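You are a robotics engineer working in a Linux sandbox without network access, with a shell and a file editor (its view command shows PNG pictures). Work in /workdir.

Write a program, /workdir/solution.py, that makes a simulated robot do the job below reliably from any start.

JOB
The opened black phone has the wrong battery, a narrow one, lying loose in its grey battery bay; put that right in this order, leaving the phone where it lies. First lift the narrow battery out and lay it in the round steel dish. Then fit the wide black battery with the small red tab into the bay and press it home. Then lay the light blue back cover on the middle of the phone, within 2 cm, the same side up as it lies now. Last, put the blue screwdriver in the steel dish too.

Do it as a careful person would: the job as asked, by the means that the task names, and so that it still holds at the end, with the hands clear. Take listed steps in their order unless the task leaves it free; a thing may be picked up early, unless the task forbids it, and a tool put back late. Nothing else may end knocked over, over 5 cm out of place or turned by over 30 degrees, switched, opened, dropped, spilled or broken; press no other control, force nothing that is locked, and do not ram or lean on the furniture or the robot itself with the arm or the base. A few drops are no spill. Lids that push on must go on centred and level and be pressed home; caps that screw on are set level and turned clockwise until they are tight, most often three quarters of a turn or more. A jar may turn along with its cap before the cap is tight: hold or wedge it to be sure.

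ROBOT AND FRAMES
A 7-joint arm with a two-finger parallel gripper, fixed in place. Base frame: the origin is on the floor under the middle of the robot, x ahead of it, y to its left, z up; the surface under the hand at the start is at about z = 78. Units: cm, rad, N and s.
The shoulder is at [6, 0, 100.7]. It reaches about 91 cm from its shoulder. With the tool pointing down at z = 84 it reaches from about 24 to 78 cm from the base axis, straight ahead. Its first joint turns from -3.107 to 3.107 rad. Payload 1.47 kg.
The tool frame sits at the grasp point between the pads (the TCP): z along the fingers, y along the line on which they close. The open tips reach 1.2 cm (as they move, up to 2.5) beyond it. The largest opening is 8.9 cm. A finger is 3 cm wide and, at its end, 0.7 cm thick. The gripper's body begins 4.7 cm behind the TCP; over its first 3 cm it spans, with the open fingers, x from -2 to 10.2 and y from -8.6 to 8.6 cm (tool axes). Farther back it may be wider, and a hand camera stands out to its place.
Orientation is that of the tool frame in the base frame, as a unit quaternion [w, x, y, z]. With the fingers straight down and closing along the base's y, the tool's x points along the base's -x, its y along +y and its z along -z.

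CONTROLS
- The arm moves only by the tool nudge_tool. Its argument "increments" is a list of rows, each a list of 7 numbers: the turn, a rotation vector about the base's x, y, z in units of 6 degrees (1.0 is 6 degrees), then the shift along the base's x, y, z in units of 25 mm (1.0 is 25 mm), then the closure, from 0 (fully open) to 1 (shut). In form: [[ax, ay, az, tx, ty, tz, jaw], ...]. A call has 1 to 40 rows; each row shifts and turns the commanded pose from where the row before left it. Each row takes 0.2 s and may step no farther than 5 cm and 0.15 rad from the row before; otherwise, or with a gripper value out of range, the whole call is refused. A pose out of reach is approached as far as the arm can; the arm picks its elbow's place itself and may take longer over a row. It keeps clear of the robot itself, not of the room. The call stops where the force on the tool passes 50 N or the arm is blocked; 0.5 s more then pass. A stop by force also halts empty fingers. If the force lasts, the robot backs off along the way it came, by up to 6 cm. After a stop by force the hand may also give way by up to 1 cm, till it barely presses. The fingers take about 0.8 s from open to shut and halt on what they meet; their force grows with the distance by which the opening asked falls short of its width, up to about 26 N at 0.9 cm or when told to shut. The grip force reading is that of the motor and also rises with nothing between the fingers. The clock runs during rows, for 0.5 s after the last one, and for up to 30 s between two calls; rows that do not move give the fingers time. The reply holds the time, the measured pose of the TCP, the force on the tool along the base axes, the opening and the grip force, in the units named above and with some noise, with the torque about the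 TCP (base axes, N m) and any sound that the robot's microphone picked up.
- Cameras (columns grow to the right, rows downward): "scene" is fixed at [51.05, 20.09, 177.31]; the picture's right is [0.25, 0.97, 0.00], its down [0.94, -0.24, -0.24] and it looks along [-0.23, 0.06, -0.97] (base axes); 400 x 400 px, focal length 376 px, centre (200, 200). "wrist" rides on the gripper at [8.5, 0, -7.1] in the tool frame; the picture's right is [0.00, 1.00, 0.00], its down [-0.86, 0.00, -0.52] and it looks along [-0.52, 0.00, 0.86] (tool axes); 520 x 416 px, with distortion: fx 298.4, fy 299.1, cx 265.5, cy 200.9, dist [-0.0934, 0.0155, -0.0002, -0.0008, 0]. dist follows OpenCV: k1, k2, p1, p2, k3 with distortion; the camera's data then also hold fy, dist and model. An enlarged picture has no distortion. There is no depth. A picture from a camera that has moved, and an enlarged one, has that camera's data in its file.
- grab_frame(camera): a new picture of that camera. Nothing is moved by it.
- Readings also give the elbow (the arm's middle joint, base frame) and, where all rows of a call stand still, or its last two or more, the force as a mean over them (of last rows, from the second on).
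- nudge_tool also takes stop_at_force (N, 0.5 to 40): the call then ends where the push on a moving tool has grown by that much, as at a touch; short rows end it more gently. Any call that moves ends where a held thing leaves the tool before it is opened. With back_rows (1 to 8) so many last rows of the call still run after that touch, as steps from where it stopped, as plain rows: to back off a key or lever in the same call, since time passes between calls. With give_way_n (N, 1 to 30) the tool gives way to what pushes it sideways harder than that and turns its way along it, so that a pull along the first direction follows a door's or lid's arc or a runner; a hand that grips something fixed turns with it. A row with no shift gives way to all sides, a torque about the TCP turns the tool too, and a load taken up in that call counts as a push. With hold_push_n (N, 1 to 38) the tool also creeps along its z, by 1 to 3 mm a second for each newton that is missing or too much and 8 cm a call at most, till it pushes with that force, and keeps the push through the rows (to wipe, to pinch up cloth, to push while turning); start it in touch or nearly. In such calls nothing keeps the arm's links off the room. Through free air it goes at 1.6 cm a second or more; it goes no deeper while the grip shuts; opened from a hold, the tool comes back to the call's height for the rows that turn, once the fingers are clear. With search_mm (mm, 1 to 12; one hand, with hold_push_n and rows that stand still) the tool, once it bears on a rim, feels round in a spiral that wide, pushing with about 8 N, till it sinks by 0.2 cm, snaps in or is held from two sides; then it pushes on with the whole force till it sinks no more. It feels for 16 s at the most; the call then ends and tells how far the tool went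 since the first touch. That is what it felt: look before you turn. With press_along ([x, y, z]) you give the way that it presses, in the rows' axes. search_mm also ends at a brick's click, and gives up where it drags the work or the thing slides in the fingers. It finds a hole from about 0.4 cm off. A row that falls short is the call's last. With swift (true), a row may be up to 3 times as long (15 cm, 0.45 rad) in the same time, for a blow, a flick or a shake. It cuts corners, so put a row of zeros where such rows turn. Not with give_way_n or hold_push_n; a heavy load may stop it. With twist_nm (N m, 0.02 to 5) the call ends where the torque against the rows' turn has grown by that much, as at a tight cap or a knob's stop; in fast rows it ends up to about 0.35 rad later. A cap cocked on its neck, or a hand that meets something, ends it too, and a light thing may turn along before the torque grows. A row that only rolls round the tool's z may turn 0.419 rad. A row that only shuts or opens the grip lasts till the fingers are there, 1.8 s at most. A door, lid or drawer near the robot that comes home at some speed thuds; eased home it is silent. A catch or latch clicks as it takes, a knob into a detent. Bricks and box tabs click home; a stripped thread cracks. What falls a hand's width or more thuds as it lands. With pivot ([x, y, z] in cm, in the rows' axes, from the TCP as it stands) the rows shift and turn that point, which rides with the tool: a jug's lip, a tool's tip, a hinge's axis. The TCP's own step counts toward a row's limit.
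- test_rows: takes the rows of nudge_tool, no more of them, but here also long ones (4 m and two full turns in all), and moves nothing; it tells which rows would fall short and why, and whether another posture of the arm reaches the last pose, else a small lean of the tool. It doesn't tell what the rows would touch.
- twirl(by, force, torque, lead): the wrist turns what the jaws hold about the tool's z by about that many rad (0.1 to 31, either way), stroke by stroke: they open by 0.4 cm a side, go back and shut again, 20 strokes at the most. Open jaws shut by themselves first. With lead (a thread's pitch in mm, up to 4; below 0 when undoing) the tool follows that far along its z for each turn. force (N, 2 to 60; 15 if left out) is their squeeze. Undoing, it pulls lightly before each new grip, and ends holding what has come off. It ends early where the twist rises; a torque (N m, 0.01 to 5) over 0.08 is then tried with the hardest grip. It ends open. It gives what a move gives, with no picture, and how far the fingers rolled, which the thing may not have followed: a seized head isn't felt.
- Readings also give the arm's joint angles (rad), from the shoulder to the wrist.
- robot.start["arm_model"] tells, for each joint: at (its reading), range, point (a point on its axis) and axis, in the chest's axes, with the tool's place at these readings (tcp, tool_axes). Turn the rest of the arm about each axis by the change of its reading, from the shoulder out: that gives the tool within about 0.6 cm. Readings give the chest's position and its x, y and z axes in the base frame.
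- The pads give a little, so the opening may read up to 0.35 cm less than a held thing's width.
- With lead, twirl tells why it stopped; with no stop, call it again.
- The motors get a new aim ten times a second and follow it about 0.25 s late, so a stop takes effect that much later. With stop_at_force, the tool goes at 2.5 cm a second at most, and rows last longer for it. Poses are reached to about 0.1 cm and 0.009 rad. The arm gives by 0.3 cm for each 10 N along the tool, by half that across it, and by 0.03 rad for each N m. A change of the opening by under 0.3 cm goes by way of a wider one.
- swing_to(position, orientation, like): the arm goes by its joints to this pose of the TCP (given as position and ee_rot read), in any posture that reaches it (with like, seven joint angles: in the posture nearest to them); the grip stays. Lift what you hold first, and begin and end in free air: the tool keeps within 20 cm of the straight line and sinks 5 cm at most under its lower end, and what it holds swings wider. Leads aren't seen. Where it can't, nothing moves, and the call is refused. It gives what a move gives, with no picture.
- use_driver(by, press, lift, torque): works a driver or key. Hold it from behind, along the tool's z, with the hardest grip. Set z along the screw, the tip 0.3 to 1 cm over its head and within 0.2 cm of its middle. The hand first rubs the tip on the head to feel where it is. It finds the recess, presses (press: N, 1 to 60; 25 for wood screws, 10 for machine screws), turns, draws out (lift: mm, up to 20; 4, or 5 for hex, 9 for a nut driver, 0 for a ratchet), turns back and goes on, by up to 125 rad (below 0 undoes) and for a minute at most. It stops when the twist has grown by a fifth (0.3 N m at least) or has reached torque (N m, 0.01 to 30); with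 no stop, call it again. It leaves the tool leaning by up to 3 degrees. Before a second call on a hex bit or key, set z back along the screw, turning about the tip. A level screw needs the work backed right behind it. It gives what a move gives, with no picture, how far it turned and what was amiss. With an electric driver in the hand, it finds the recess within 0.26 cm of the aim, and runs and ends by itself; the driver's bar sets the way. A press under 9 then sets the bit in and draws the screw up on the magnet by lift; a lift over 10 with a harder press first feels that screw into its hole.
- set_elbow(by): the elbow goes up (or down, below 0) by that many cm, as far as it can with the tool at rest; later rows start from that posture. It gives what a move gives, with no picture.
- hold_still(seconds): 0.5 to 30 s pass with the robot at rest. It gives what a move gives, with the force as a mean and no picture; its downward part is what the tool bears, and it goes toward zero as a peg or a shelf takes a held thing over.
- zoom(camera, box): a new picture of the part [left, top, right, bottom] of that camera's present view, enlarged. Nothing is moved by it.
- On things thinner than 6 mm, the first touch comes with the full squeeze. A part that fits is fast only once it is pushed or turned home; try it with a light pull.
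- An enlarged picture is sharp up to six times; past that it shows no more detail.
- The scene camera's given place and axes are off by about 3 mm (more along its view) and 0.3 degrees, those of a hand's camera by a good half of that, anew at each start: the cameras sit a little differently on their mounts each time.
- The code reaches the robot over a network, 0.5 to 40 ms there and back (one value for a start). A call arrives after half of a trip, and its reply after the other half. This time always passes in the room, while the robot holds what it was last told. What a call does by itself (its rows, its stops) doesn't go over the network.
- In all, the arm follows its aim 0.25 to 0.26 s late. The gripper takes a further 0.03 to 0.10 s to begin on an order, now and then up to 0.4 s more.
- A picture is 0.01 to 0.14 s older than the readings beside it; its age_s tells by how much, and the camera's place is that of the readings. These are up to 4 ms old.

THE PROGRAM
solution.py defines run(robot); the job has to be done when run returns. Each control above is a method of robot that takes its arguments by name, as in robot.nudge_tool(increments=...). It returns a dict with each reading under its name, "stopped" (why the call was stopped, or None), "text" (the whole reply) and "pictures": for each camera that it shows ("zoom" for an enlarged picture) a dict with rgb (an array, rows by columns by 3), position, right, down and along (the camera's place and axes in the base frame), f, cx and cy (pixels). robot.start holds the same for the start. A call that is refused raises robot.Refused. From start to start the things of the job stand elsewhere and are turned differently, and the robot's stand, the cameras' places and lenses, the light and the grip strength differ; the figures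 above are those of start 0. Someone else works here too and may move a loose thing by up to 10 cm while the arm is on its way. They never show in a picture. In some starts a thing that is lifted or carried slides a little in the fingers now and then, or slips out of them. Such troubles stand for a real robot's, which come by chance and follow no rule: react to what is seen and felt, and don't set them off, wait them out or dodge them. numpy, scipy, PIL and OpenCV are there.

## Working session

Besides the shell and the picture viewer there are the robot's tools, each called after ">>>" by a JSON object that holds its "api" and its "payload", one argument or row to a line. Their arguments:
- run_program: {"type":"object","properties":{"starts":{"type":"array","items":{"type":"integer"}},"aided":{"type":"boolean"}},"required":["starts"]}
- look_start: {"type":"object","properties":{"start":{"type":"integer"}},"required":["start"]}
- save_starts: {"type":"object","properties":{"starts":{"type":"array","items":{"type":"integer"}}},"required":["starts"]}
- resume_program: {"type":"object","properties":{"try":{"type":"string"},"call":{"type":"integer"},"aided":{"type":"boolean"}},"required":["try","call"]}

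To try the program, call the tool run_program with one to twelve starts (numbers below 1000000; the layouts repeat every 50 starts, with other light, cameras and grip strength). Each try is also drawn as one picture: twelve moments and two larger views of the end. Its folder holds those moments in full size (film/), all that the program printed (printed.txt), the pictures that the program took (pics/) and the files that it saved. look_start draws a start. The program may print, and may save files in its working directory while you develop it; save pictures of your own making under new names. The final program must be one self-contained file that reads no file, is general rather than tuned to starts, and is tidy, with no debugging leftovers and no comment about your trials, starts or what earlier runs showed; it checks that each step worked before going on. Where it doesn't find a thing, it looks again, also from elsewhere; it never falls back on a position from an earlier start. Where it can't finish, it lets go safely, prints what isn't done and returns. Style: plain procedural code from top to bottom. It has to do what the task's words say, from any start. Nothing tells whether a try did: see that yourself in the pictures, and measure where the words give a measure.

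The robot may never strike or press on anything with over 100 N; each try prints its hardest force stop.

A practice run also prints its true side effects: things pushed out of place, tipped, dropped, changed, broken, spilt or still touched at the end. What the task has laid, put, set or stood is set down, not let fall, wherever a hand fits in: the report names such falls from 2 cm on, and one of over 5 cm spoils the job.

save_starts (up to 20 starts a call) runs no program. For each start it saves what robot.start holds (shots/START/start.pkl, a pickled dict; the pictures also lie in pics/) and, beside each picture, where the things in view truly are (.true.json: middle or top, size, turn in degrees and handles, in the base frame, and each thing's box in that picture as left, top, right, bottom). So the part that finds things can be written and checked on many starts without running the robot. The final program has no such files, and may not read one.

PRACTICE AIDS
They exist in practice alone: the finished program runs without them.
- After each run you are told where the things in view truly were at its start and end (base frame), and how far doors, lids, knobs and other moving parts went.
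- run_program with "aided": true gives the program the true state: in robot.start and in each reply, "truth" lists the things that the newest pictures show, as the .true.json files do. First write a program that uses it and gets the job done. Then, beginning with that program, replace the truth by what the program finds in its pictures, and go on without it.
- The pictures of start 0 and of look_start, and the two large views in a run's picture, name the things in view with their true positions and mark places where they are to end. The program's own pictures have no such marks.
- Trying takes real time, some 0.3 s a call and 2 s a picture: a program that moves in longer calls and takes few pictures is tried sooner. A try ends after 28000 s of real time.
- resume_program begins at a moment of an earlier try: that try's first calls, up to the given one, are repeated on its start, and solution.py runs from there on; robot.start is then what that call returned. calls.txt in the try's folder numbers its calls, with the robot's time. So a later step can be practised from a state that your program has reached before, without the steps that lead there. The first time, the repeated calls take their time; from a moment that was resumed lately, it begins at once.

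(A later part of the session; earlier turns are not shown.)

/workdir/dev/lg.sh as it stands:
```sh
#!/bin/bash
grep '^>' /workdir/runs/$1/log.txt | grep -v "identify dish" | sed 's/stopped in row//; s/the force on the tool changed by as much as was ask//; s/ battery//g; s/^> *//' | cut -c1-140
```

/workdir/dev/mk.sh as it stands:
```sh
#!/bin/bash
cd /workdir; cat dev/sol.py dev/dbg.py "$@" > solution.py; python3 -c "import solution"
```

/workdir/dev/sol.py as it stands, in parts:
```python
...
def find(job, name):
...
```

>>> {"api": "run_program", "payload": {
  "starts": [305,1000,1101,1202,1309,1414,1516,1621,1723,1829,1934,2004]
}}

```text
start 305: the program ran to its end; ended at 314 s after 112 calls; force stops 0; side effects: none; picture: runs/029_start305/film.png
truly, at the start (base frame, cm): thin old battery middle [33.9, 48.1, 78.5], turned -45.0 degrees; steel parts dish middle [60.4, 19.1, 80.1], turned -57.0 degrees; opened phone middle [33.9, 48.1, 78.4], turned -45.0 degrees; phone back cover middle [10.4, 62.5, 78.3], turned -45.0 degrees; blue screwdriver middle [26.8, 54.3, 78.5], turned 1.0 degrees; board cover middle [37.5, 51.7, 78.6], turned -45.0 degrees; phone battery middle [38.9, 34.7, 78.2], turned -45.0 degrees
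truly, at the end (base frame, cm): thin old battery middle [59.5, 21.8, 78.6], turned -71.0 degrees; steel parts dish middle [60.4, 19.0, 80.1], turned -57.0 degrees; phone back cover middle [34.1, 48.0, 79.1], turned -45.0 degrees; blue screwdriver middle [61.0, 17.8, 78.9], turned -71.0 degrees; charging cable middle [48.0, 56.1, 78.2]; rubber band middle [64.7, 58.3, 80.4], turned -17.0 degrees; label backing strip middle [58.8, 66.4, 78.0]; rubber band middle [64.3, 59.6, 80.2], turned -45.0 degrees; yellow parts tray middle [67.0, 56.7, 79.0], turned -48.0 degrees; short old battery middle [68.3, 56.6, 79.5], turned -43.0 degrees; speaker frame middle [67.4, 60.2, 80.5], turned -17.0 degrees; flex cable middle [65.4, 65.5, 79.1], turned -48.0 degrees; plastic pry tool middle [65.7, 65.6, 78.8], turned -25.0 degrees; old toothbrush middle [67.3, 66.7, 79.1], turned -38.0 degrees; spares case middle [72.1, 55.2, 80.5], turned -62.0 degrees; big old battery middle [70.9, 60.7, 80.1], turned -48.0 degrees
truly, parts that move: phone power button slides from 0 (shut) to 1 (open) mm: -0 at the start, -0 to -0 on the way, -0 at the end
Setback: the narrow battery left the fingers
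Done: narrow battery into the dish
Done: wide battery pressed home
Done: cover onto the phone
Done: screwdriver into the dish
Done: cover still on the phone

start 1000: the program ran to its end; ended at 303 s after 109 calls; force stops 0; side effects: none; picture: runs/029_start1000/film.png
truly, at the start (base frame, cm): thin old battery middle [26.8, 48.1, 78.5], turned -45.0 degrees; steel parts dish middle [44.0, 13.2, 80.1], turned 90.0 degrees; opened phone middle [26.9, 48.1, 78.4], turned -45.0 degrees; phone back cover middle [2.9, 61.4, 78.3], turned -45.0 degrees; blue screwdriver middle [43.0, 51.6, 78.5], turned 22.0 degrees; phone battery middle [31.8, 34.7, 78.2], turned -45.0 degrees; board cover middle [30.5, 51.7, 78.6], turned -45.0 degrees; charging cable middle [40.9, 56.1, 78.2]; tape scrap middle [66.7, 50.1, 78.1], turned -130.0 degrees; rubber band middle [57.6, 58.3, 80.4], turned -17.0 degrees; spares case middle [65.1, 55.2, 80.5], turned -62.0 degrees; short old battery middle [61.2, 56.6, 79.5], turned -43.0 degrees; yellow parts tray middle [59.9, 56.7, 79.0], turned -48.0 degrees
truly, at the end (base frame, cm): thin old battery middle [43.5, 15.3, 78.6], turned -71.0 degrees; steel parts dish middle [44.0, 13.1, 80.1], turned 90.0 degrees; phone back cover middle [26.9, 48.2, 79.1], turned -45.0 degrees; blue screwdriver middle [44.7, 11.9, 78.9], turned -72.0 degrees; charging cable middle [40.9, 56.1, 78.2]; rubber band middle [57.6, 58.3, 80.4], turned -17.0 degrees; label backing strip middle [51.7, 66.4, 78.0]; usb plug middle [12.7, 78.6, 110.0], turned 153.0 degrees; earbud middle [15.1, 79.3, 112.1], turned 175.0 degrees; yellow parts tray middle [59.9, 56.7, 79.0], turned -48.0 degrees; short old battery middle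 [61.2, 56.6, 79.5], turned -43.0 degrees; speaker frame middle [60.3, 60.2, 80.5], turned -17.0 degrees; flex cable middle [58.3, 65.5, 79.1], turned -48.0 degrees; plastic pry tool middle [58.7, 65.6, 78.8], turned -25.0 degrees; old toothbrush middle [60.2, 66.7, 79.1], turned -38.0 degrees; spares case middle [65.1, 55.2, 80.5], turned -62.0 degrees
truly, parts that move: phone power button slides from 0 (shut) to 1 (open) mm: -0 at the start, -0 to -0 on the way, -0 at the end; charger switch turns from -9 (shut) to 9 (open) degrees: -9 at the start, -9 to -9 on the way, -9 at the end
Done: narrow battery into the dish
Done: wide battery pressed home
Done: cover onto the phone
Done: screwdriver into the dish
Done: cover still on the phone

start 1101: the program ran to its end; ended at 418 s after 164 calls; force stops 0; side effects: thin old battery was let fall 4 cm into its place; picture: runs/029_start1101/film.png
truly, at the start (base frame, cm): thin old battery middle [63.0, 10.0, 78.5], turned -90.0 degrees; steel parts dish middle [61.0, -17.8, 80.1], turned -167.0 degrees; opened phone middle [63.0, 10.0, 78.4], turned -90.0 degrees; phone back cover middle [62.5, 42.4, 78.3], turned -90.0 degrees; blue screwdriver middle [83.6, -22.8, 78.5], turned -86.0 degrees; phone battery middle [57.0, -3.0, 78.2], turned -90.0 degrees
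truly, at the end (base frame, cm): thin old battery middle [61.6, -15.0, 78.6], turned -115.0 degrees; steel parts dish middle [61.0, -17.8, 80.1], turned -167.0 degrees; phone back cover middle [63.1, 10.1, 79.1], turned -90.0 degrees; blue screwdriver middle [60.7, -19.2, 78.9], turned -113.0 degrees; charging cable middle [78.6, 5.6, 78.2]; label backing strip middle [93.5, 5.3, 78.0]; rubber band middle [92.0, -4.6, 80.4], turned -62.0 degrees; rubber band middle [92.6, -3.4, 80.2], turned -90.0 degrees; usb plug middle [74.6, 41.5, 110.0], turned 108.0 degrees; earbud middle [76.7, 40.4, 112.1], turned 130.0 degrees; yellow parts tray middle [92.4, -7.3, 79.0], turned -94.0 degrees; speaker frame middle [95.2, -5.1, 80.5], turned -62.0 degrees; short old battery middle [93.3, -8.3, 79.5], turned -88.0 degrees; flex cable middle [97.6, 0.0, 79.1], turned -93.0 degrees; plastic pry tool middle [97.9, -0.2, 78.8], turned -70.0 degrees; usb plug middle [82.7, 43.4, 106.6], turned 129.0 degrees
truly, parts that move: phone power button slides from 0 (shut) to 1 (open) mm: -0 at the start, -0 to -0 on the way, -0 at the end
Setback: the narrow battery left the fingers
Done: narrow battery into the dish
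Done: wide battery pressed home
Done: cover onto the phone
Setback: the arm fell short of its aim
Setback: the arm fell short of its aim
Setback: the arm fell short of its aim
Done: screwdriver into the dish
Done: cover still on the phone

start 1202: the program ran to its end; ended at 331 s after 118 calls; force stops 0; side effects: none; picture: runs/029_start1202/film.png
truly, at the start (base frame, cm): thin old battery middle [37.4, 44.5, 78.5], turned -45.0 degrees; steel parts dish middle [65.5, 7.5, 80.1], turned -163.0 degrees; opened phone middle [37.5, 44.6, 78.4], turned -45.0 degrees; phone back cover middle [6.8, 62.4, 78.3], turned -45.0 degrees; blue screwdriver middle [31.0, 35.2, 78.5], turned -139.0 degrees; phone battery middle [42.4, 31.1, 78.2], turned -45.0 degrees; board cover middle [41.1, 48.2, 78.6], turned -45.0 degrees
truly, at the end (base frame, cm): thin old battery middle [65.1, 9.7, 78.6], turned -83.0 degrees; steel parts dish middle [65.5, 7.5, 80.1], turned -164.0 degrees; phone back cover middle [37.2, 44.6, 79.1], turned -45.0 degrees; blue screwdriver middle [65.6, 6.2, 78.9], turned 97.0 degrees; charging cable middle [51.6, 52.5, 78.2]; label backing strip middle [62.3, 62.8, 78.0]; rubber band middle [68.3, 54.8, 80.4], turned -17.0 degrees; rubber band middle [67.9, 56.0, 80.2], turned -45.0 degrees; yellow parts tray middle [70.5, 53.1, 79.0], turned -48.0 degrees; speaker frame middle [70.9, 56.7, 80.5], turned -17.0 degrees; short old battery middle [71.8, 53.1, 79.5], turned -43.0 degrees; plastic pry tool middle [69.3, 62.1, 78.8], turned -25.0 degrees; old toothbrush middle [70.8, 63.2, 79.1], turned -38.0 degrees; spares case middle [75.7, 51.7, 80.5], turned -62.0 degrees; big old battery middle [74.4, 57.2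, 80.1], turned -48.0 degrees
truly, parts that move: phone power button slides from 0 (shut) to 1 (open) mm: -0 at the start, -0 to -0 on the way, -0 at the end
Done: narrow battery into the dish
Done: wide battery pressed home
Done: cover onto the phone
Done: screwdriver into the dish
Done: cover still on the phone

start 1309: the program ran to its end; ended at 307 s after 112 calls; force stops 0; side effects: none; picture: runs/029_start1309/film.png
truly, at the start (base frame, cm): thin old battery middle [30.4, 51.6, 78.5], turned -45.0 degrees; steel parts dish middle [53.9, 18.3, 80.1], turned -109.0 degrees; opened phone middle [30.4, 51.6, 78.4], turned -45.0 degrees; phone back cover middle [12.8, 57.6, 78.3], turned -45.0 degrees; blue screwdriver middle [56.1, 51.9, 78.5], turned -139.0 degrees; phone battery middle [35.3, 38.2, 78.2], turned -45.0 degrees
truly, at the end (base frame, cm): thin old battery middle [52.8, 20.4, 78.6], turned -69.0 degrees; steel parts dish middle [53.9, 18.3, 80.1], turned -109.0 degrees; phone back cover middle [30.4, 51.7, 79.1], turned -45.0 degrees; blue screwdriver middle [54.4, 16.9, 78.9], turned 111.0 degrees; charging cable middle [44.5, 59.6, 78.2]; rubber band middle [61.2, 61.9, 80.4], turned -17.0 degrees; label backing strip middle [55.3, 69.9, 78.0]; rubber band middle [60.8, 63.1, 80.2], turned -45.0 degrees; yellow parts tray middle [63.5, 60.2, 79.0], turned -48.0 degrees; short old battery middle [64.7, 60.2, 79.5], turned -43.0 degrees; speaker frame middle [63.8, 63.8, 80.5], turned -17.0 degrees; flex cable middle [61.9, 69.1, 79.1], turned -48.0 degrees; plastic pry tool middle [62.2, 69.1, 78.8], turned -25.0 degrees; old toothbrush middle [63.7, 70.2, 79.1], turned -38.0 degrees; spares case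 middle [68.6, 58.8, 80.5], turned -62.0 degrees; big old battery middle [67.3, 64.3, 80.1], turned -48.0 degrees
truly, parts that move: charger switch turns from -9 (shut) to 9 (open) degrees: -9 at the start, -9 to -9 on the way, -9 at the end; phone power button slides from 0 (shut) to 1 (open) mm: -0 at the start, -0 to -0 on the way, -0 at the end
Done: narrow battery into the dish
Done: wide battery pressed home
Done: cover onto the phone
Done: screwdriver into the dish
Done: cover still on the phone

start 1414: the program ran to its end; ended at 335 s after 118 calls; force stops 0; side effects: none; picture: runs/029_start1414/film.png
truly, at the start (base frame, cm): thin old battery middle [33.9, 48.1, 78.5], turned -45.0 degrees; steel parts dish middle [66.5, 9.2, 80.1], turned -139.0 degrees; opened phone middle [33.9, 48.1, 78.4], turned -45.0 degrees; phone back cover middle [9.6, 73.3, 78.3], turned -45.0 degrees; blue screwdriver middle [68.8, 38.6, 78.5], turned -45.0 degrees
truly, at the end (base frame, cm): thin old battery middle [66.1, 11.5, 78.6], turned -82.0 degrees; steel parts dish middle [66.5, 9.1, 80.1], turned -139.0 degrees; phone back cover middle [33.9, 48.1, 79.1], turned -45.0 degrees; blue screwdriver middle [66.6, 7.7, 78.9], turned -82.0 degrees; charging cable middle [48.0, 56.1, 78.2]; label backing strip middle [58.8, 66.4, 78.0]; rubber band middle [64.3, 59.6, 80.2], turned -45.0 degrees; yellow parts tray middle [67.0, 56.7, 79.0], turned -48.0 degrees; short old battery middle [68.3, 56.6, 79.5], turned -43.0 degrees; speaker frame middle [67.4, 60.2, 80.5], turned -17.0 degrees; plastic pry tool middle [65.7, 65.6, 78.8], turned -25.0 degrees; old toothbrush middle [67.3, 66.7, 79.1], turned -38.0 degrees; tape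 scrap middle [27.5, 85.5, 78.8], turned -63.0 degrees; spares case middle [72.1, 55.2, 80.5], turned -62.0 degrees; shield can middle [30.7, 86.0, 78.4], turned -71.0 degrees; fine tweezers middle [26.1, 85.8, 78.2], turned 102.0 degrees
truly, parts that move: charger switch turns from -9 (shut) to 9 (open) degrees: -9 at the start, -9 to -9 on the way, -9 at the end; phone power button slides from 0 (shut) to 1 (open) mm: -0 at the start, -0 to -0 on the way, -0 at the end
Done: narrow battery into the dish
Done: wide battery pressed home
Done: cover onto the phone
Done: screwdriver into the dish
Done: cover still on the phone

start 1516: the program ran to its end; ended at 342 s after 120 calls; force stops 0; side effects: none; picture: runs/029_start1516/film.png
truly, at the start (base frame, cm): thin old battery middle [37.4, 51.6, 78.5], turned -45.0 degrees; steel parts dish middle [62.5, 22.8, 80.1], turned 180.0 degrees; opened phone middle [37.5, 51.6, 78.4], turned -45.0 degrees; phone back cover middle [4.4, 69.2, 78.3], turned -45.0 degrees; blue screwdriver middle [58.0, 64.9, 78.5], turned -143.0 degrees; phone battery middle [42.4, 38.2, 78.2], turned -45.0 degrees; board cover middle [41.1, 55.2, 78.6], turned -45.0 degrees; charging cable middle [51.6, 59.6, 78.2]
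truly, at the end (base frame, cm): thin old battery middle [61.8, 24.9, 78.6], turned -68.0 degrees; steel parts dish middle [62.5, 22.9, 80.1], turned 179.0 degrees; phone back cover middle [37.4, 51.6, 79.1], turned -45.0 degrees; blue screwdriver middle [63.2, 21.5, 78.9], turned 111.0 degrees; charging cable middle [51.6, 59.6, 78.2]; label backing strip middle [62.3, 69.9, 78.0]; rubber band middle [68.3, 61.9, 80.4], turned -17.0 degrees; rubber band middle [67.9, 63.1, 80.2], turned -45.0 degrees; usb plug middle [23.3, 82.2, 110.0], turned 153.0 degrees; earbud middle [25.7, 82.8, 112.1], turned 175.0 degrees; yellow parts tray middle [70.5, 60.2, 79.0], turned -48.0 degrees; short old battery middle [71.8, 60.2, 79.5], turned -43.0 degrees; speaker frame middle [70.9, 63.8, 80.5], turned -17.0 degrees; plastic pry tool middle [69.3, 69.1, 78.8], turned -25.0 degrees; usb plug middle [27.8, 89.2, 106.6], turned 174.0 degrees; neckband pod middle [22.2, 88.1, 105.9], turned -174.0 degrees
truly, parts that move: charger switch turns from -9 (shut) to 9 (open) degrees: -9 at the start, -9 to -9 on the way, -9 at the end; phone power button slides from 0 (shut) to 1 (open) mm: -0 at the start, -0 to -0 on the way, -0 at the end
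Done: narrow battery into the dish
Done: wide battery pressed home
Done: cover onto the phone
Setback: the screwdriver left the fingers
Done: screwdriver into the dish
Done: cover still on the phone

start 1621: the program ran to its end; ended at 373 s after 137 calls; force stops 0; side effects: none; picture: runs/029_start1621/film.png
truly, at the start (base frame, cm): thin old battery middle [33.9, 48.1, 78.5], turned -45.0 degrees; steel parts dish middle [60.3, 7.2, 80.1], turned -123.0 degrees; opened phone middle [33.9, 48.1, 78.4], turned -45.0 degrees; phone back cover middle [10.9, 60.0, 78.3], turned -45.0 degrees; blue screwdriver middle [66.1, 29.9, 78.5], turned -78.0 degrees; board cover middle [37.5, 51.7, 78.6], turned -45.0 degrees; phone battery middle [38.9, 34.7, 78.2], turned -45.0 degrees; charging cable middle [48.0, 56.1, 78.2]
truly, at the end (base frame, cm): thin old battery middle [60.0, 9.4, 78.6], turned -82.0 degrees; steel parts dish middle [60.3, 7.3, 80.1], turned -122.0 degrees; phone back cover middle [34.0, 48.3, 79.1], turned -45.0 degrees; blue screwdriver middle [60.3, 5.8, 78.9], turned -84.0 degrees; charging cable middle [48.0, 56.1, 78.2]; label backing strip middle [58.8, 66.4, 78.0]; rubber band middle [64.7, 58.4, 80.4], turned -17.0 degrees; rubber band middle [64.3, 59.6, 80.2], turned -45.0 degrees; yellow parts tray middle [67.0, 56.7, 79.0], turned -48.0 degrees; short old battery middle [68.3, 56.6, 79.5], turned -43.0 degrees; speaker frame middle [67.4, 60.2, 80.5], turned -17.0 degrees; flex cable middle [65.4, 65.5, 79.1], turned -48.0 degrees; plastic pry tool middle [65.7, 65.6, 78.8], turned -25.0 degrees; old toothbrush middle [67.3, 66.7, 79.1], turned -38.0 degrees; tape scrap middle [27.5, 85.5, 78.8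], turned -63.0 degrees; spares case middle [72.2, 55.2, 80.4], turned -62.0 degrees
truly, parts that move: phone power button slides from 0 (shut) to 1 (open) mm: -0 at the start, -0 to -0 on the way, -0 at the end; charger switch turns from -9 (shut) to 9 (open) degrees: -9 at the start, -9 to -9 on the way, -9 at the end
Setback: the narrow battery left the fingers
Setback: there was no room for the fingers round the narrow battery
Done: narrow battery into the dish
Done: wide battery pressed home
Done: cover onto the phone
Done: screwdriver into the dish
Done: cover still on the phone

start 1723: the program ran to its end; ended at 406 s after 148 calls; force stops 0; side effects: none; picture: runs/029_start1723/film.png
truly, at the start (base frame, cm): thin old battery middle [30.4, 51.6, 78.5], turned -45.0 degrees; steel parts dish middle [61.4, 10.2, 80.1], turned 33.0 degrees; opened phone middle [30.4, 51.6, 78.4], turned -45.0 degrees; phone back cover middle [6.9, 74.8, 78.3], turned -45.0 degrees; blue screwdriver middle [60.2, 37.2, 78.9], turned -126.0 degrees; usb plug middle [16.3, 82.2, 110.0], turned 153.0 degrees; earbud middle [18.6, 82.8, 112.1], turned 175.0 degrees; thick usb cable middle [16.9, 81.9, 121.7]; usb plug middle [16.9, 83.5, 121.7], turned -176.0 degrees; neckband pod middle [15.2, 88.1, 105.9], turned -174.0 degrees; earbud middle [19.3, 83.3, 120.3], turned 172.0 degrees
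truly, at the end (base frame, cm): thin old battery middle [61.6, 12.2, 78.6], turned -79.0 degrees; steel parts dish middle [61.7, 10.0, 80.1], turned 33.0 degrees; phone back cover middle [30.5, 51.6, 79.1], turned -45.0 degrees; blue screwdriver middle [62.3, 8.6, 78.9], turned 11.0 degrees; charging cable middle [44.3, 59.5, 78.2]; rubber band middle [61.2, 61.9, 80.4], turned -17.0 degrees; label backing strip middle [55.3, 69.9, 78.0]; usb plug middle [16.3, 82.2, 110.0], turned 153.0 degrees; earbud middle [18.6, 82.8, 112.1], turned 175.0 degrees; yellow parts tray middle [63.5, 60.2, 79.0], turned -48.0 degrees; short old battery middle [64.7, 60.2, 79.5], turned -43.0 degrees; speaker frame middle [63.8, 63.8, 80.5], turned -17.0 degrees; plastic pry tool middle [62.2, 69.1, 78.8], turned -25.0 degrees; old toothbrush middle [63.7, 70.2, 79.1], turned -38.0 degrees; usb plug middle [20.7, 89.2, 106.6], turned 174.0 degrees; neckband pod middle [15.2, 88.1, 105.9], turned -174.0 degrees
truly, parts that move: charger switch turns from -9 (shut) to 9 (open) degrees: -9 at the start, -9 to -9 on the way, -9 at the end; phone power button slides from 0 (shut) to 1 (open) mm: -0 at the start, -0 to -0 on the way, -0 at the end
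Done: narrow battery into the dish
Done: wide battery pressed home
Setback: the cover left the fingers
Done: cover onto the phone
Done: screwdriver into the dish
Done: cover still on the phone

start 1829: the program ran to its end; ended at 363 s after 130 calls; force stops 0; side effects: none; picture: runs/029_start1829/film.png
truly, at the start (base frame, cm): thin old battery middle [33.9, 55.1, 78.5], turned -45.0 degrees; steel parts dish middle [69.1, 16.9, 80.1], turned -76.0 degrees; opened phone middle [33.9, 55.2, 78.4], turned -45.0 degrees; phone back cover middle [16.4, 49.8, 78.3], turned -45.0 degrees; blue screwdriver middle [65.1, 42.5, 78.5], turned 69.0 degrees; phone battery middle [38.9, 41.7, 78.2], turned -45.0 degrees; board cover middle [37.5, 58.8, 78.6], turned -45.0 degrees; charging cable middle [48.0, 63.1, 78.2]
truly, at the end (base frame, cm): thin old battery middle [68.4, 19.0, 78.6], turned -75.0 degrees; steel parts dish middle [69.1, 16.9, 80.1], turned -76.0 degrees; phone back cover middle [34.0, 55.2, 79.1], turned -45.0 degrees; blue screwdriver middle [69.6, 15.6, 78.9], turned 105.0 degrees; charging cable middle [48.0, 63.1, 78.2]; rubber band middle [64.7, 65.4, 80.4], turned -17.0 degrees; label backing strip middle [58.8, 73.4, 78.0]; rubber band middle [64.3, 66.6, 80.2], turned -45.0 degrees; yellow parts tray middle [67.0, 63.8, 79.0], turned -48.0 degrees; short old battery middle [68.3, 63.7, 79.5], turned -43.0 degrees; speaker frame middle [67.4, 67.3, 80.5], turned -17.0 degrees; flex cable middle [65.4, 72.6, 79.1], turned -48.0 degrees; plastic pry tool middle [65.7, 72.7, 78.8], turned -25.0 degrees; old toothbrush middle [67.3, 73.8, 79.1], turned -38.0 degrees; spares case middle [72.2, 62.2, 80.4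], turned -62.0 degrees; big old battery middle [70.9, 67.8, 80.1], turned -48.0 degrees
truly, parts that move: charger switch turns from -9 (shut) to 9 (open) degrees: -9 at the start, -9 to -9 on the way, -9 at the end; phone power button slides from 0 (shut) to 1 (open) mm: -0 at the start, -0 to -0 on the way, -0 at the end
Done: narrow battery into the dish
Done: wide battery pressed home
Done: cover onto the phone
Done: screwdriver into the dish
Done: cover still on the phone

start 1934: the program ran to its end; ended at 332 s after 124 calls; force stops 0; side effects: none; picture: runs/029_start1934/film.png
truly, at the start (base frame, cm): thin old battery middle [37.4, 44.5, 78.5], turned -45.0 degrees; steel parts dish middle [54.6, 24.2, 80.1], turned -137.0 degrees; opened phone middle [37.5, 44.6, 78.4], turned -45.0 degrees; phone back cover middle [24.8, 48.9, 78.3], turned -45.0 degrees; blue screwdriver middle [35.8, 20.1, 78.5], turned -145.0 degrees; phone battery middle [42.4, 31.1, 78.2], turned -45.0 degrees; phone power button middle [40.9, 42.8, 78.4], slid to -0.0 (shut 0.0, open 0.1); board cover middle [41.1, 48.2, 78.6], turned -45.0 degrees; charging cable middle [51.6, 52.5, 78.2]; rubber band middle [68.3, 54.8, 80.4], turned -17.0 degrees; rubber band middle [67.9, 56.0, 80.2], turned -45.0 degrees; yellow parts tray middle [70.5, 53.1, 79.0], turned -48.0 degrees; short old battery middle [71.8, 53.1, 79.5], turned -43.0 degrees; tape scrap middle [77.3, 46.6, 78.1], turned -130.0 degrees; spares case middle [75.7, 51.7, 80.5], turned -62.0 degrees; speaker frame middle [70.9, 56.7, 80.5], turned -17.0 degrees
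truly, at the end (base frame, cm): thin old battery middle [54.0, 26.1, 78.6], turned -64.0 degrees; steel parts dish middle [54.6, 24.2, 80.1], turned -137.0 degrees; phone back cover middle [37.7, 44.6, 79.1], turned -45.0 degrees; blue screwdriver middle [55.2, 22.8, 78.9], turned -65.0 degrees; charging cable middle [51.6, 52.5, 78.2]; label backing strip middle [62.3, 62.8, 78.0]; rubber band middle [68.3, 54.8, 80.4], turned -17.0 degrees; rubber band middle [67.9, 56.0, 80.2], turned -45.0 degrees; yellow parts tray middle [70.5, 53.1, 79.0], turned -48.0 degrees; speaker frame middle [70.9, 56.7, 80.5], turned -17.0 degrees; short old battery middle [71.8, 53.1, 79.5], turned -43.0 degrees; flex cable middle [68.9, 62.0, 79.1], turned -48.0 degrees; plastic pry tool middle [69.3, 62.1, 78.8], turned -25.0 degrees; old toothbrush middle [70.8, 63.2, 79.1], turned -38.0 degrees; spares case middle [75.7, 51.7, 80.5], turned -62.0 degrees; big old battery middle [74.4, 57.2, 80.1], turned -48.0 degrees
truly, parts that move: phone power button slides from 0 (shut) to 1 (open) mm: -0 at the start, -0 to -0 on the way, -0 at the end
Done: narrow battery into the dish
Setback: there was no room for the fingers round the wide battery
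Done: wide battery pressed home
Done: cover onto the phone
Done: screwdriver into the dish
Done: cover still on the phone

start 2004: the program ran to its end; ended at 300 s after 107 calls; force stops 0; side effects: none; picture: runs/029_start2004/film.png
truly, at the start (base frame, cm): thin old battery middle [37.4, 51.6, 78.5], turned -45.0 degrees; steel parts dish middle [46.3, 20.3, 80.1], turned 146.0 degrees; opened phone middle [37.5, 51.6, 78.4], turned -45.0 degrees; phone back cover middle [27.6, 57.6, 78.3], turned -45.0 degrees; blue screwdriver middle [54.0, 59.0, 78.5], turned -48.0 degrees; phone battery middle [42.4, 38.2, 78.2], turned -45.0 degrees; board cover middle [41.1, 55.2, 78.6], turned -45.0 degrees
truly, at the end (base frame, cm): thin old battery middle [45.4, 22.4, 78.6], turned -63.0 degrees; steel parts dish middle [46.3, 20.3, 80.1], turned 146.0 degrees; phone back cover middle [37.4, 51.6, 79.1], turned -45.0 degrees; blue screwdriver middle [47.2, 19.1, 78.9], turned -63.0 degrees; charging cable middle [51.6, 59.6, 78.2]; label backing strip middle [62.3, 69.9, 78.0]; rubber band middle [68.3, 61.9, 80.4], turned -17.0 degrees; rubber band middle [67.9, 63.1, 80.2], turned -45.0 degrees; yellow parts tray middle [70.5, 60.2, 79.0], turned -48.0 degrees; short old battery middle [71.8, 60.2, 79.5], turned -43.0 degrees; speaker frame middle [70.9, 63.8, 80.5], turned -17.0 degrees; flex cable middle [68.9, 69.1, 79.1], turned -48.0 degrees; plastic pry tool middle [69.3, 69.1, 78.8], turned -25.0 degrees; old toothbrush middle [70.8, 70.3, 79.1], turned -38.0 degrees; spares case middle [75.7, 58.8, 80.5], turned -62.0 degrees; big old battery middle [74.4, 64.3, 80.1], turned -48.0 degrees
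truly, parts that move: phone power button slides from 0 (shut) to 1 (open) mm: -0 at the start, -0 to -0 on the way, -0 at the end
Done: narrow battery into the dish
Done: wide battery pressed home
Done: cover onto the phone
Done: screwdriver into the dish
Done: cover still on the phone
```

```bash
cd /workdir; cat > dev/x_d.py <<'E'
def remove_narrow_battery(job):
    d=find(job,'dish'); find(job,'phone'); job['seen']['narrow battery']={'xy':d['xy']}
def fit_wide_battery(job): pass
def lay_cover(job): pass
E
dev/mk.sh dev/x_d.py
```

```text
(no output)
```

>>> {"api": "run_program", "payload": {
  "starts": [1101],
  "aided": true
}}

```text
start 1101: the program ran to its end; ended at 95 s after 29 calls; force stops 0; side effects: none; picture: runs/030_start1101/film.png
truly, at the start (base frame, cm): thin old battery middle [63.0, 10.0, 78.5], turned -90.0 degrees; steel parts dish middle [61.0, -17.8, 80.1], turned -167.0 degrees; opened phone middle [63.0, 10.0, 78.4], turned -90.0 degrees; phone back cover middle [62.5, 42.4, 78.3], turned -90.0 degrees; blue screwdriver middle [83.6, -22.8, 78.5], turned -86.0 degrees; phone battery middle [57.0, -3.0, 78.2], turned -90.0 degrees
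truly, at the end (base frame, cm): thin old battery middle [63.0, 10.0, 78.5], turned -90.0 degrees; steel parts dish middle [61.0, -17.8, 80.1], turned -167.0 degrees; opened phone middle [63.0, 10.0, 78.4], turned -90.0 degrees; phone back cover middle [62.5, 42.4, 78.3], turned -90.0 degrees; blue screwdriver middle [61.5, -17.7, 78.9], turned -108.0 degrees; phone battery middle [57.0, -3.0, 78.2], turned -90.0 degrees; phone power button middle [64.2, 6.3, 78.4], slid to -0.0 (shut 0.0, open 0.1); board cover middle [68.1, 10.0, 78.6], turned -90.0 degrees; charging cable middle [78.6, 5.6, 78.2]; tape scrap middle [92.6, -16.8, 78.1], turned -175.0 degrees; rubber band middle [92.0, -4.6, 80.4], turned -62.0 degrees; yellow parts tray middle [92.4, -7.3, 79.0], turned -94.0 degrees; short old battery middle [93.3, -8.3, 79.5], turned -88.0 degrees; rubber band middle [92.6, -3.4, 80.2], turned -90.0 degrees; spares case middle [95.1, -12.0, 80.5], turned -107.0 degrees; speaker frame middle [95.2, -5.1, 80.5], turned -62.0 degrees
truly, parts that move: phone power button slides from 0 (shut) to 1 (open) mm: -0 at the start, -0 to -0 on the way, -0 at the end
[16] ends [4.15, 1.45] [83.7, -22.7, 78.5] [86.12, -22.56, 80.92]
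[19] ends [4.55, 1.25] [75.0, -20.8, 83.1] [77.09, -21.47, 85.73]
[29] calls 29 cpu 49
```

```bash
cd /workdir; sed -n '12,75p' runs/030_start1101/log.txt | sed 's/ g[0-9.]* f\[[^]]*\]//; s/stopped in row//' | cut -c1-150; sed -n '108,165p' runs/029_start1101/calls.txt | awk '{printf "%s:%s ",$1,substr($4,1,1)}'; cp dev/sol.py solution.py
```

```text
7 zoom wrist
>   [7] identify dish 0.95 0 [61.33, -17.68] ([0.33, 0.12], 77.0) 78.0
>   [7] identify narrow battery NONE at [61.33, -17.6] [63.0, 10.0, 78.5]
8 nudge n10 d[22.81, -5.75, -4.2] jaw0.00 -> [80.7, -22.36, 89.06] w8.88 q[-0.3, 0.8, 0.1, 1.3, -0.1, 0.5, 0.0] 
9 zoom wrist
>   [9] identify screwdriver 0.95 0 [83.89, -22.75] ([0.29, 0.05], 0.5) 78.0
>     handle [2.0, 0.0, 0.0]
10 nudge n7 d[2.11, -0.47, -2.81] jaw0.00 -> [82.78, -22.84, 86.3] w8.88 q[-0.5, 1.0, 0.3, 1.1, -0.1, 0.6, -0.4] 
11 nudge n3 d[0.0, 0.0, 0.0] jaw0.77 -> [82.78, -22.84, 86.31] w2.03 q[-0.5, 1.0, 0.3, 1.1, -0.1, 0.6, -0.4] 
12 nudge n9 d[1.95, 0.16, -3.12] jaw0.77 -> [84.76, -22.62, 83.16] w2.03 q[-0.5, 1.2, 0.3, 0.9, -0.1, 0.6, -0.4] 
13 grab_frame wrist
>   [13] glimpse screwdriver 0.97
14 nudge n37 d[1.52, 0.06, -2.46] jaw0.77 -> [86.08, -22.67, 80.93] w2.03 q[-0.4, 1.3, 0.3, 0.6, -0.1, 0.7, -0.5]  34: the force on the tool changed b
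>   [14] stop  34: the force on the tool changed by as much as was ask [] [86.08, -22.67, 80.93] 2.03 [0.8, 0.3, 0.5]
15 nudge n5 d[0.07, 0.1, -0.02] jaw1.00 -> [86.12, -22.56, 80.92] w1.03 q[-0.4, 1.3, 0.3, 0.6, -0.1, 0.7, -0.5] 
>   [15] took screwdriver tip -0.02 1.03 22.4 [-3.17, 0.0, 0.84] [4.5, 32.09, 0.0]
16 grab_frame wrist
> ends [4.15, 1.45] [83.7, -22.7, 78.5] [86.12, -22.56, 80.92]
17 nudge n5 d[0.0, 0.0, 4.85] jaw1.00 -> [86.14, -22.48, 85.73] w1.03 q[-0.4, 1.2, 0.3, 0.6, -0.1, 0.8, -0.4] 
18 nudge n7 d[-8.97, 1.04, 0.04] jaw1.00 -> [77.09, -21.47, 85.73] w1.03 q[-0.3, 0.7, 0.0, 1.5, -0.1, 0.3, 0.1] 
19 grab_frame wrist
> ends [4.55, 1.25] [75.0, -20.8, 83.1] [77.09, -21.47, 85.73]
20 nudge n9 d[-13.62, 3.1, 0.04] jaw1.00 -> [63.56, -18.4, 85.79] w1.03 q[-0.4, 0.4, 0.0, 2.2, -0.1, 0.1, 0.1] 
21 grab_frame wrist
>   [21] glimpse dish 0.95
22 nudge n9 d[-0.09, 0.03, -3.27] jaw1.00 -> [63.4, -18.41, 82.57] w1.03 q[-0.3, 0.4, 0.0, 2.2, -0.1, -0.0, 0.1] 
23 nudge n3 d[0.07, 0.04, -0.65] jaw1.00 -> [63.52, -18.38, 81.9] w1.03 q[-0.3, 0.4, -0.0, 2.2, -0.1, -0.1, 0.1] 
24 nudge n27 d[0.0, 0.0, -1.6] jaw1.00 -> [63.59, -18.36, 81.52] w1.03 q[-0.3, 0.5, -0.0, 2.2, -0.1, -0.1, 0.1]  10: the force on the tool changed by 
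>   [24] stop  10: the force on the tool changed by as much as was ask [] [63.59, -18.36, 81.52] 1.03 [0.6, 0.1, 0.4]
>   [24] let go screwdriver [61.46, -17.68] under 78.6 tip 78.58 ([61.5, -17.7, 78.9], 3)
25 nudge n3 d[0.0, 0.0, 0.0] jaw0.79 -> [63.59, -18.36, 81.51] w1.8 q[-0.3, 0.5, -0.0, 2.2, -0.1, -0.1, 0.1] 
26 nudge n5 d[0.0, 0.0, 6.74] jaw0.79 -> [63.61, -18.37, 88.22] w1.8 q[-0.3, 0.3, 0.0, 2.2, -0.1, 0.1, 0.1] 
27 nudge n5 d[-5.72, 1.78, 5.11] jaw0.00 -> [57.79, -16.45, 93.44] w8.89 q[-0.4, 0.0, 0.1, 2.4, 0.0, 0.2, -0.0] 
28 zoom wrist
>   [28] identify dish 0.9 0 [61.25, -17.68] ([0.25, 0.12], 77.0) 78.0
>   [28] identify screwdriver 0.92 1 [61.77, -17.64] ([0.27, 0.06], 0.0) 78.4
> Done: screwdriver into the dish
> Done: cover still on the phone
29 nudge n3 d[0.0, 0.0, 1.41] jaw0.00 -> [57.83, -16.58, 94.81] w8.89 q[-0.4, -0.0, 0.1, 2.3, 0.0, 0.3, -0.0] 
> calls 29 cpu 49
108:g 109:n 110:n 111:n 112:n 113:n 114:n 115:n 116:n 117:z 118:n 119:z 120:n 121:z 122:n 123:n 124:n 125:g 126:n 127:n 128:g 129:n 130:n 131:n 132:n 133:n 134:n 135:n 136:z 137:n 138:z 139:n 140:z 141:n 142:n 143:n 144:g 145:n 146:n 147:g 148:n 149:n 150:g 151:n 152:g 153:n 154:n 155:n 156:n 157:n 158:n 159:z 160:n 161:z 162:n 163:z 164:n 
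```

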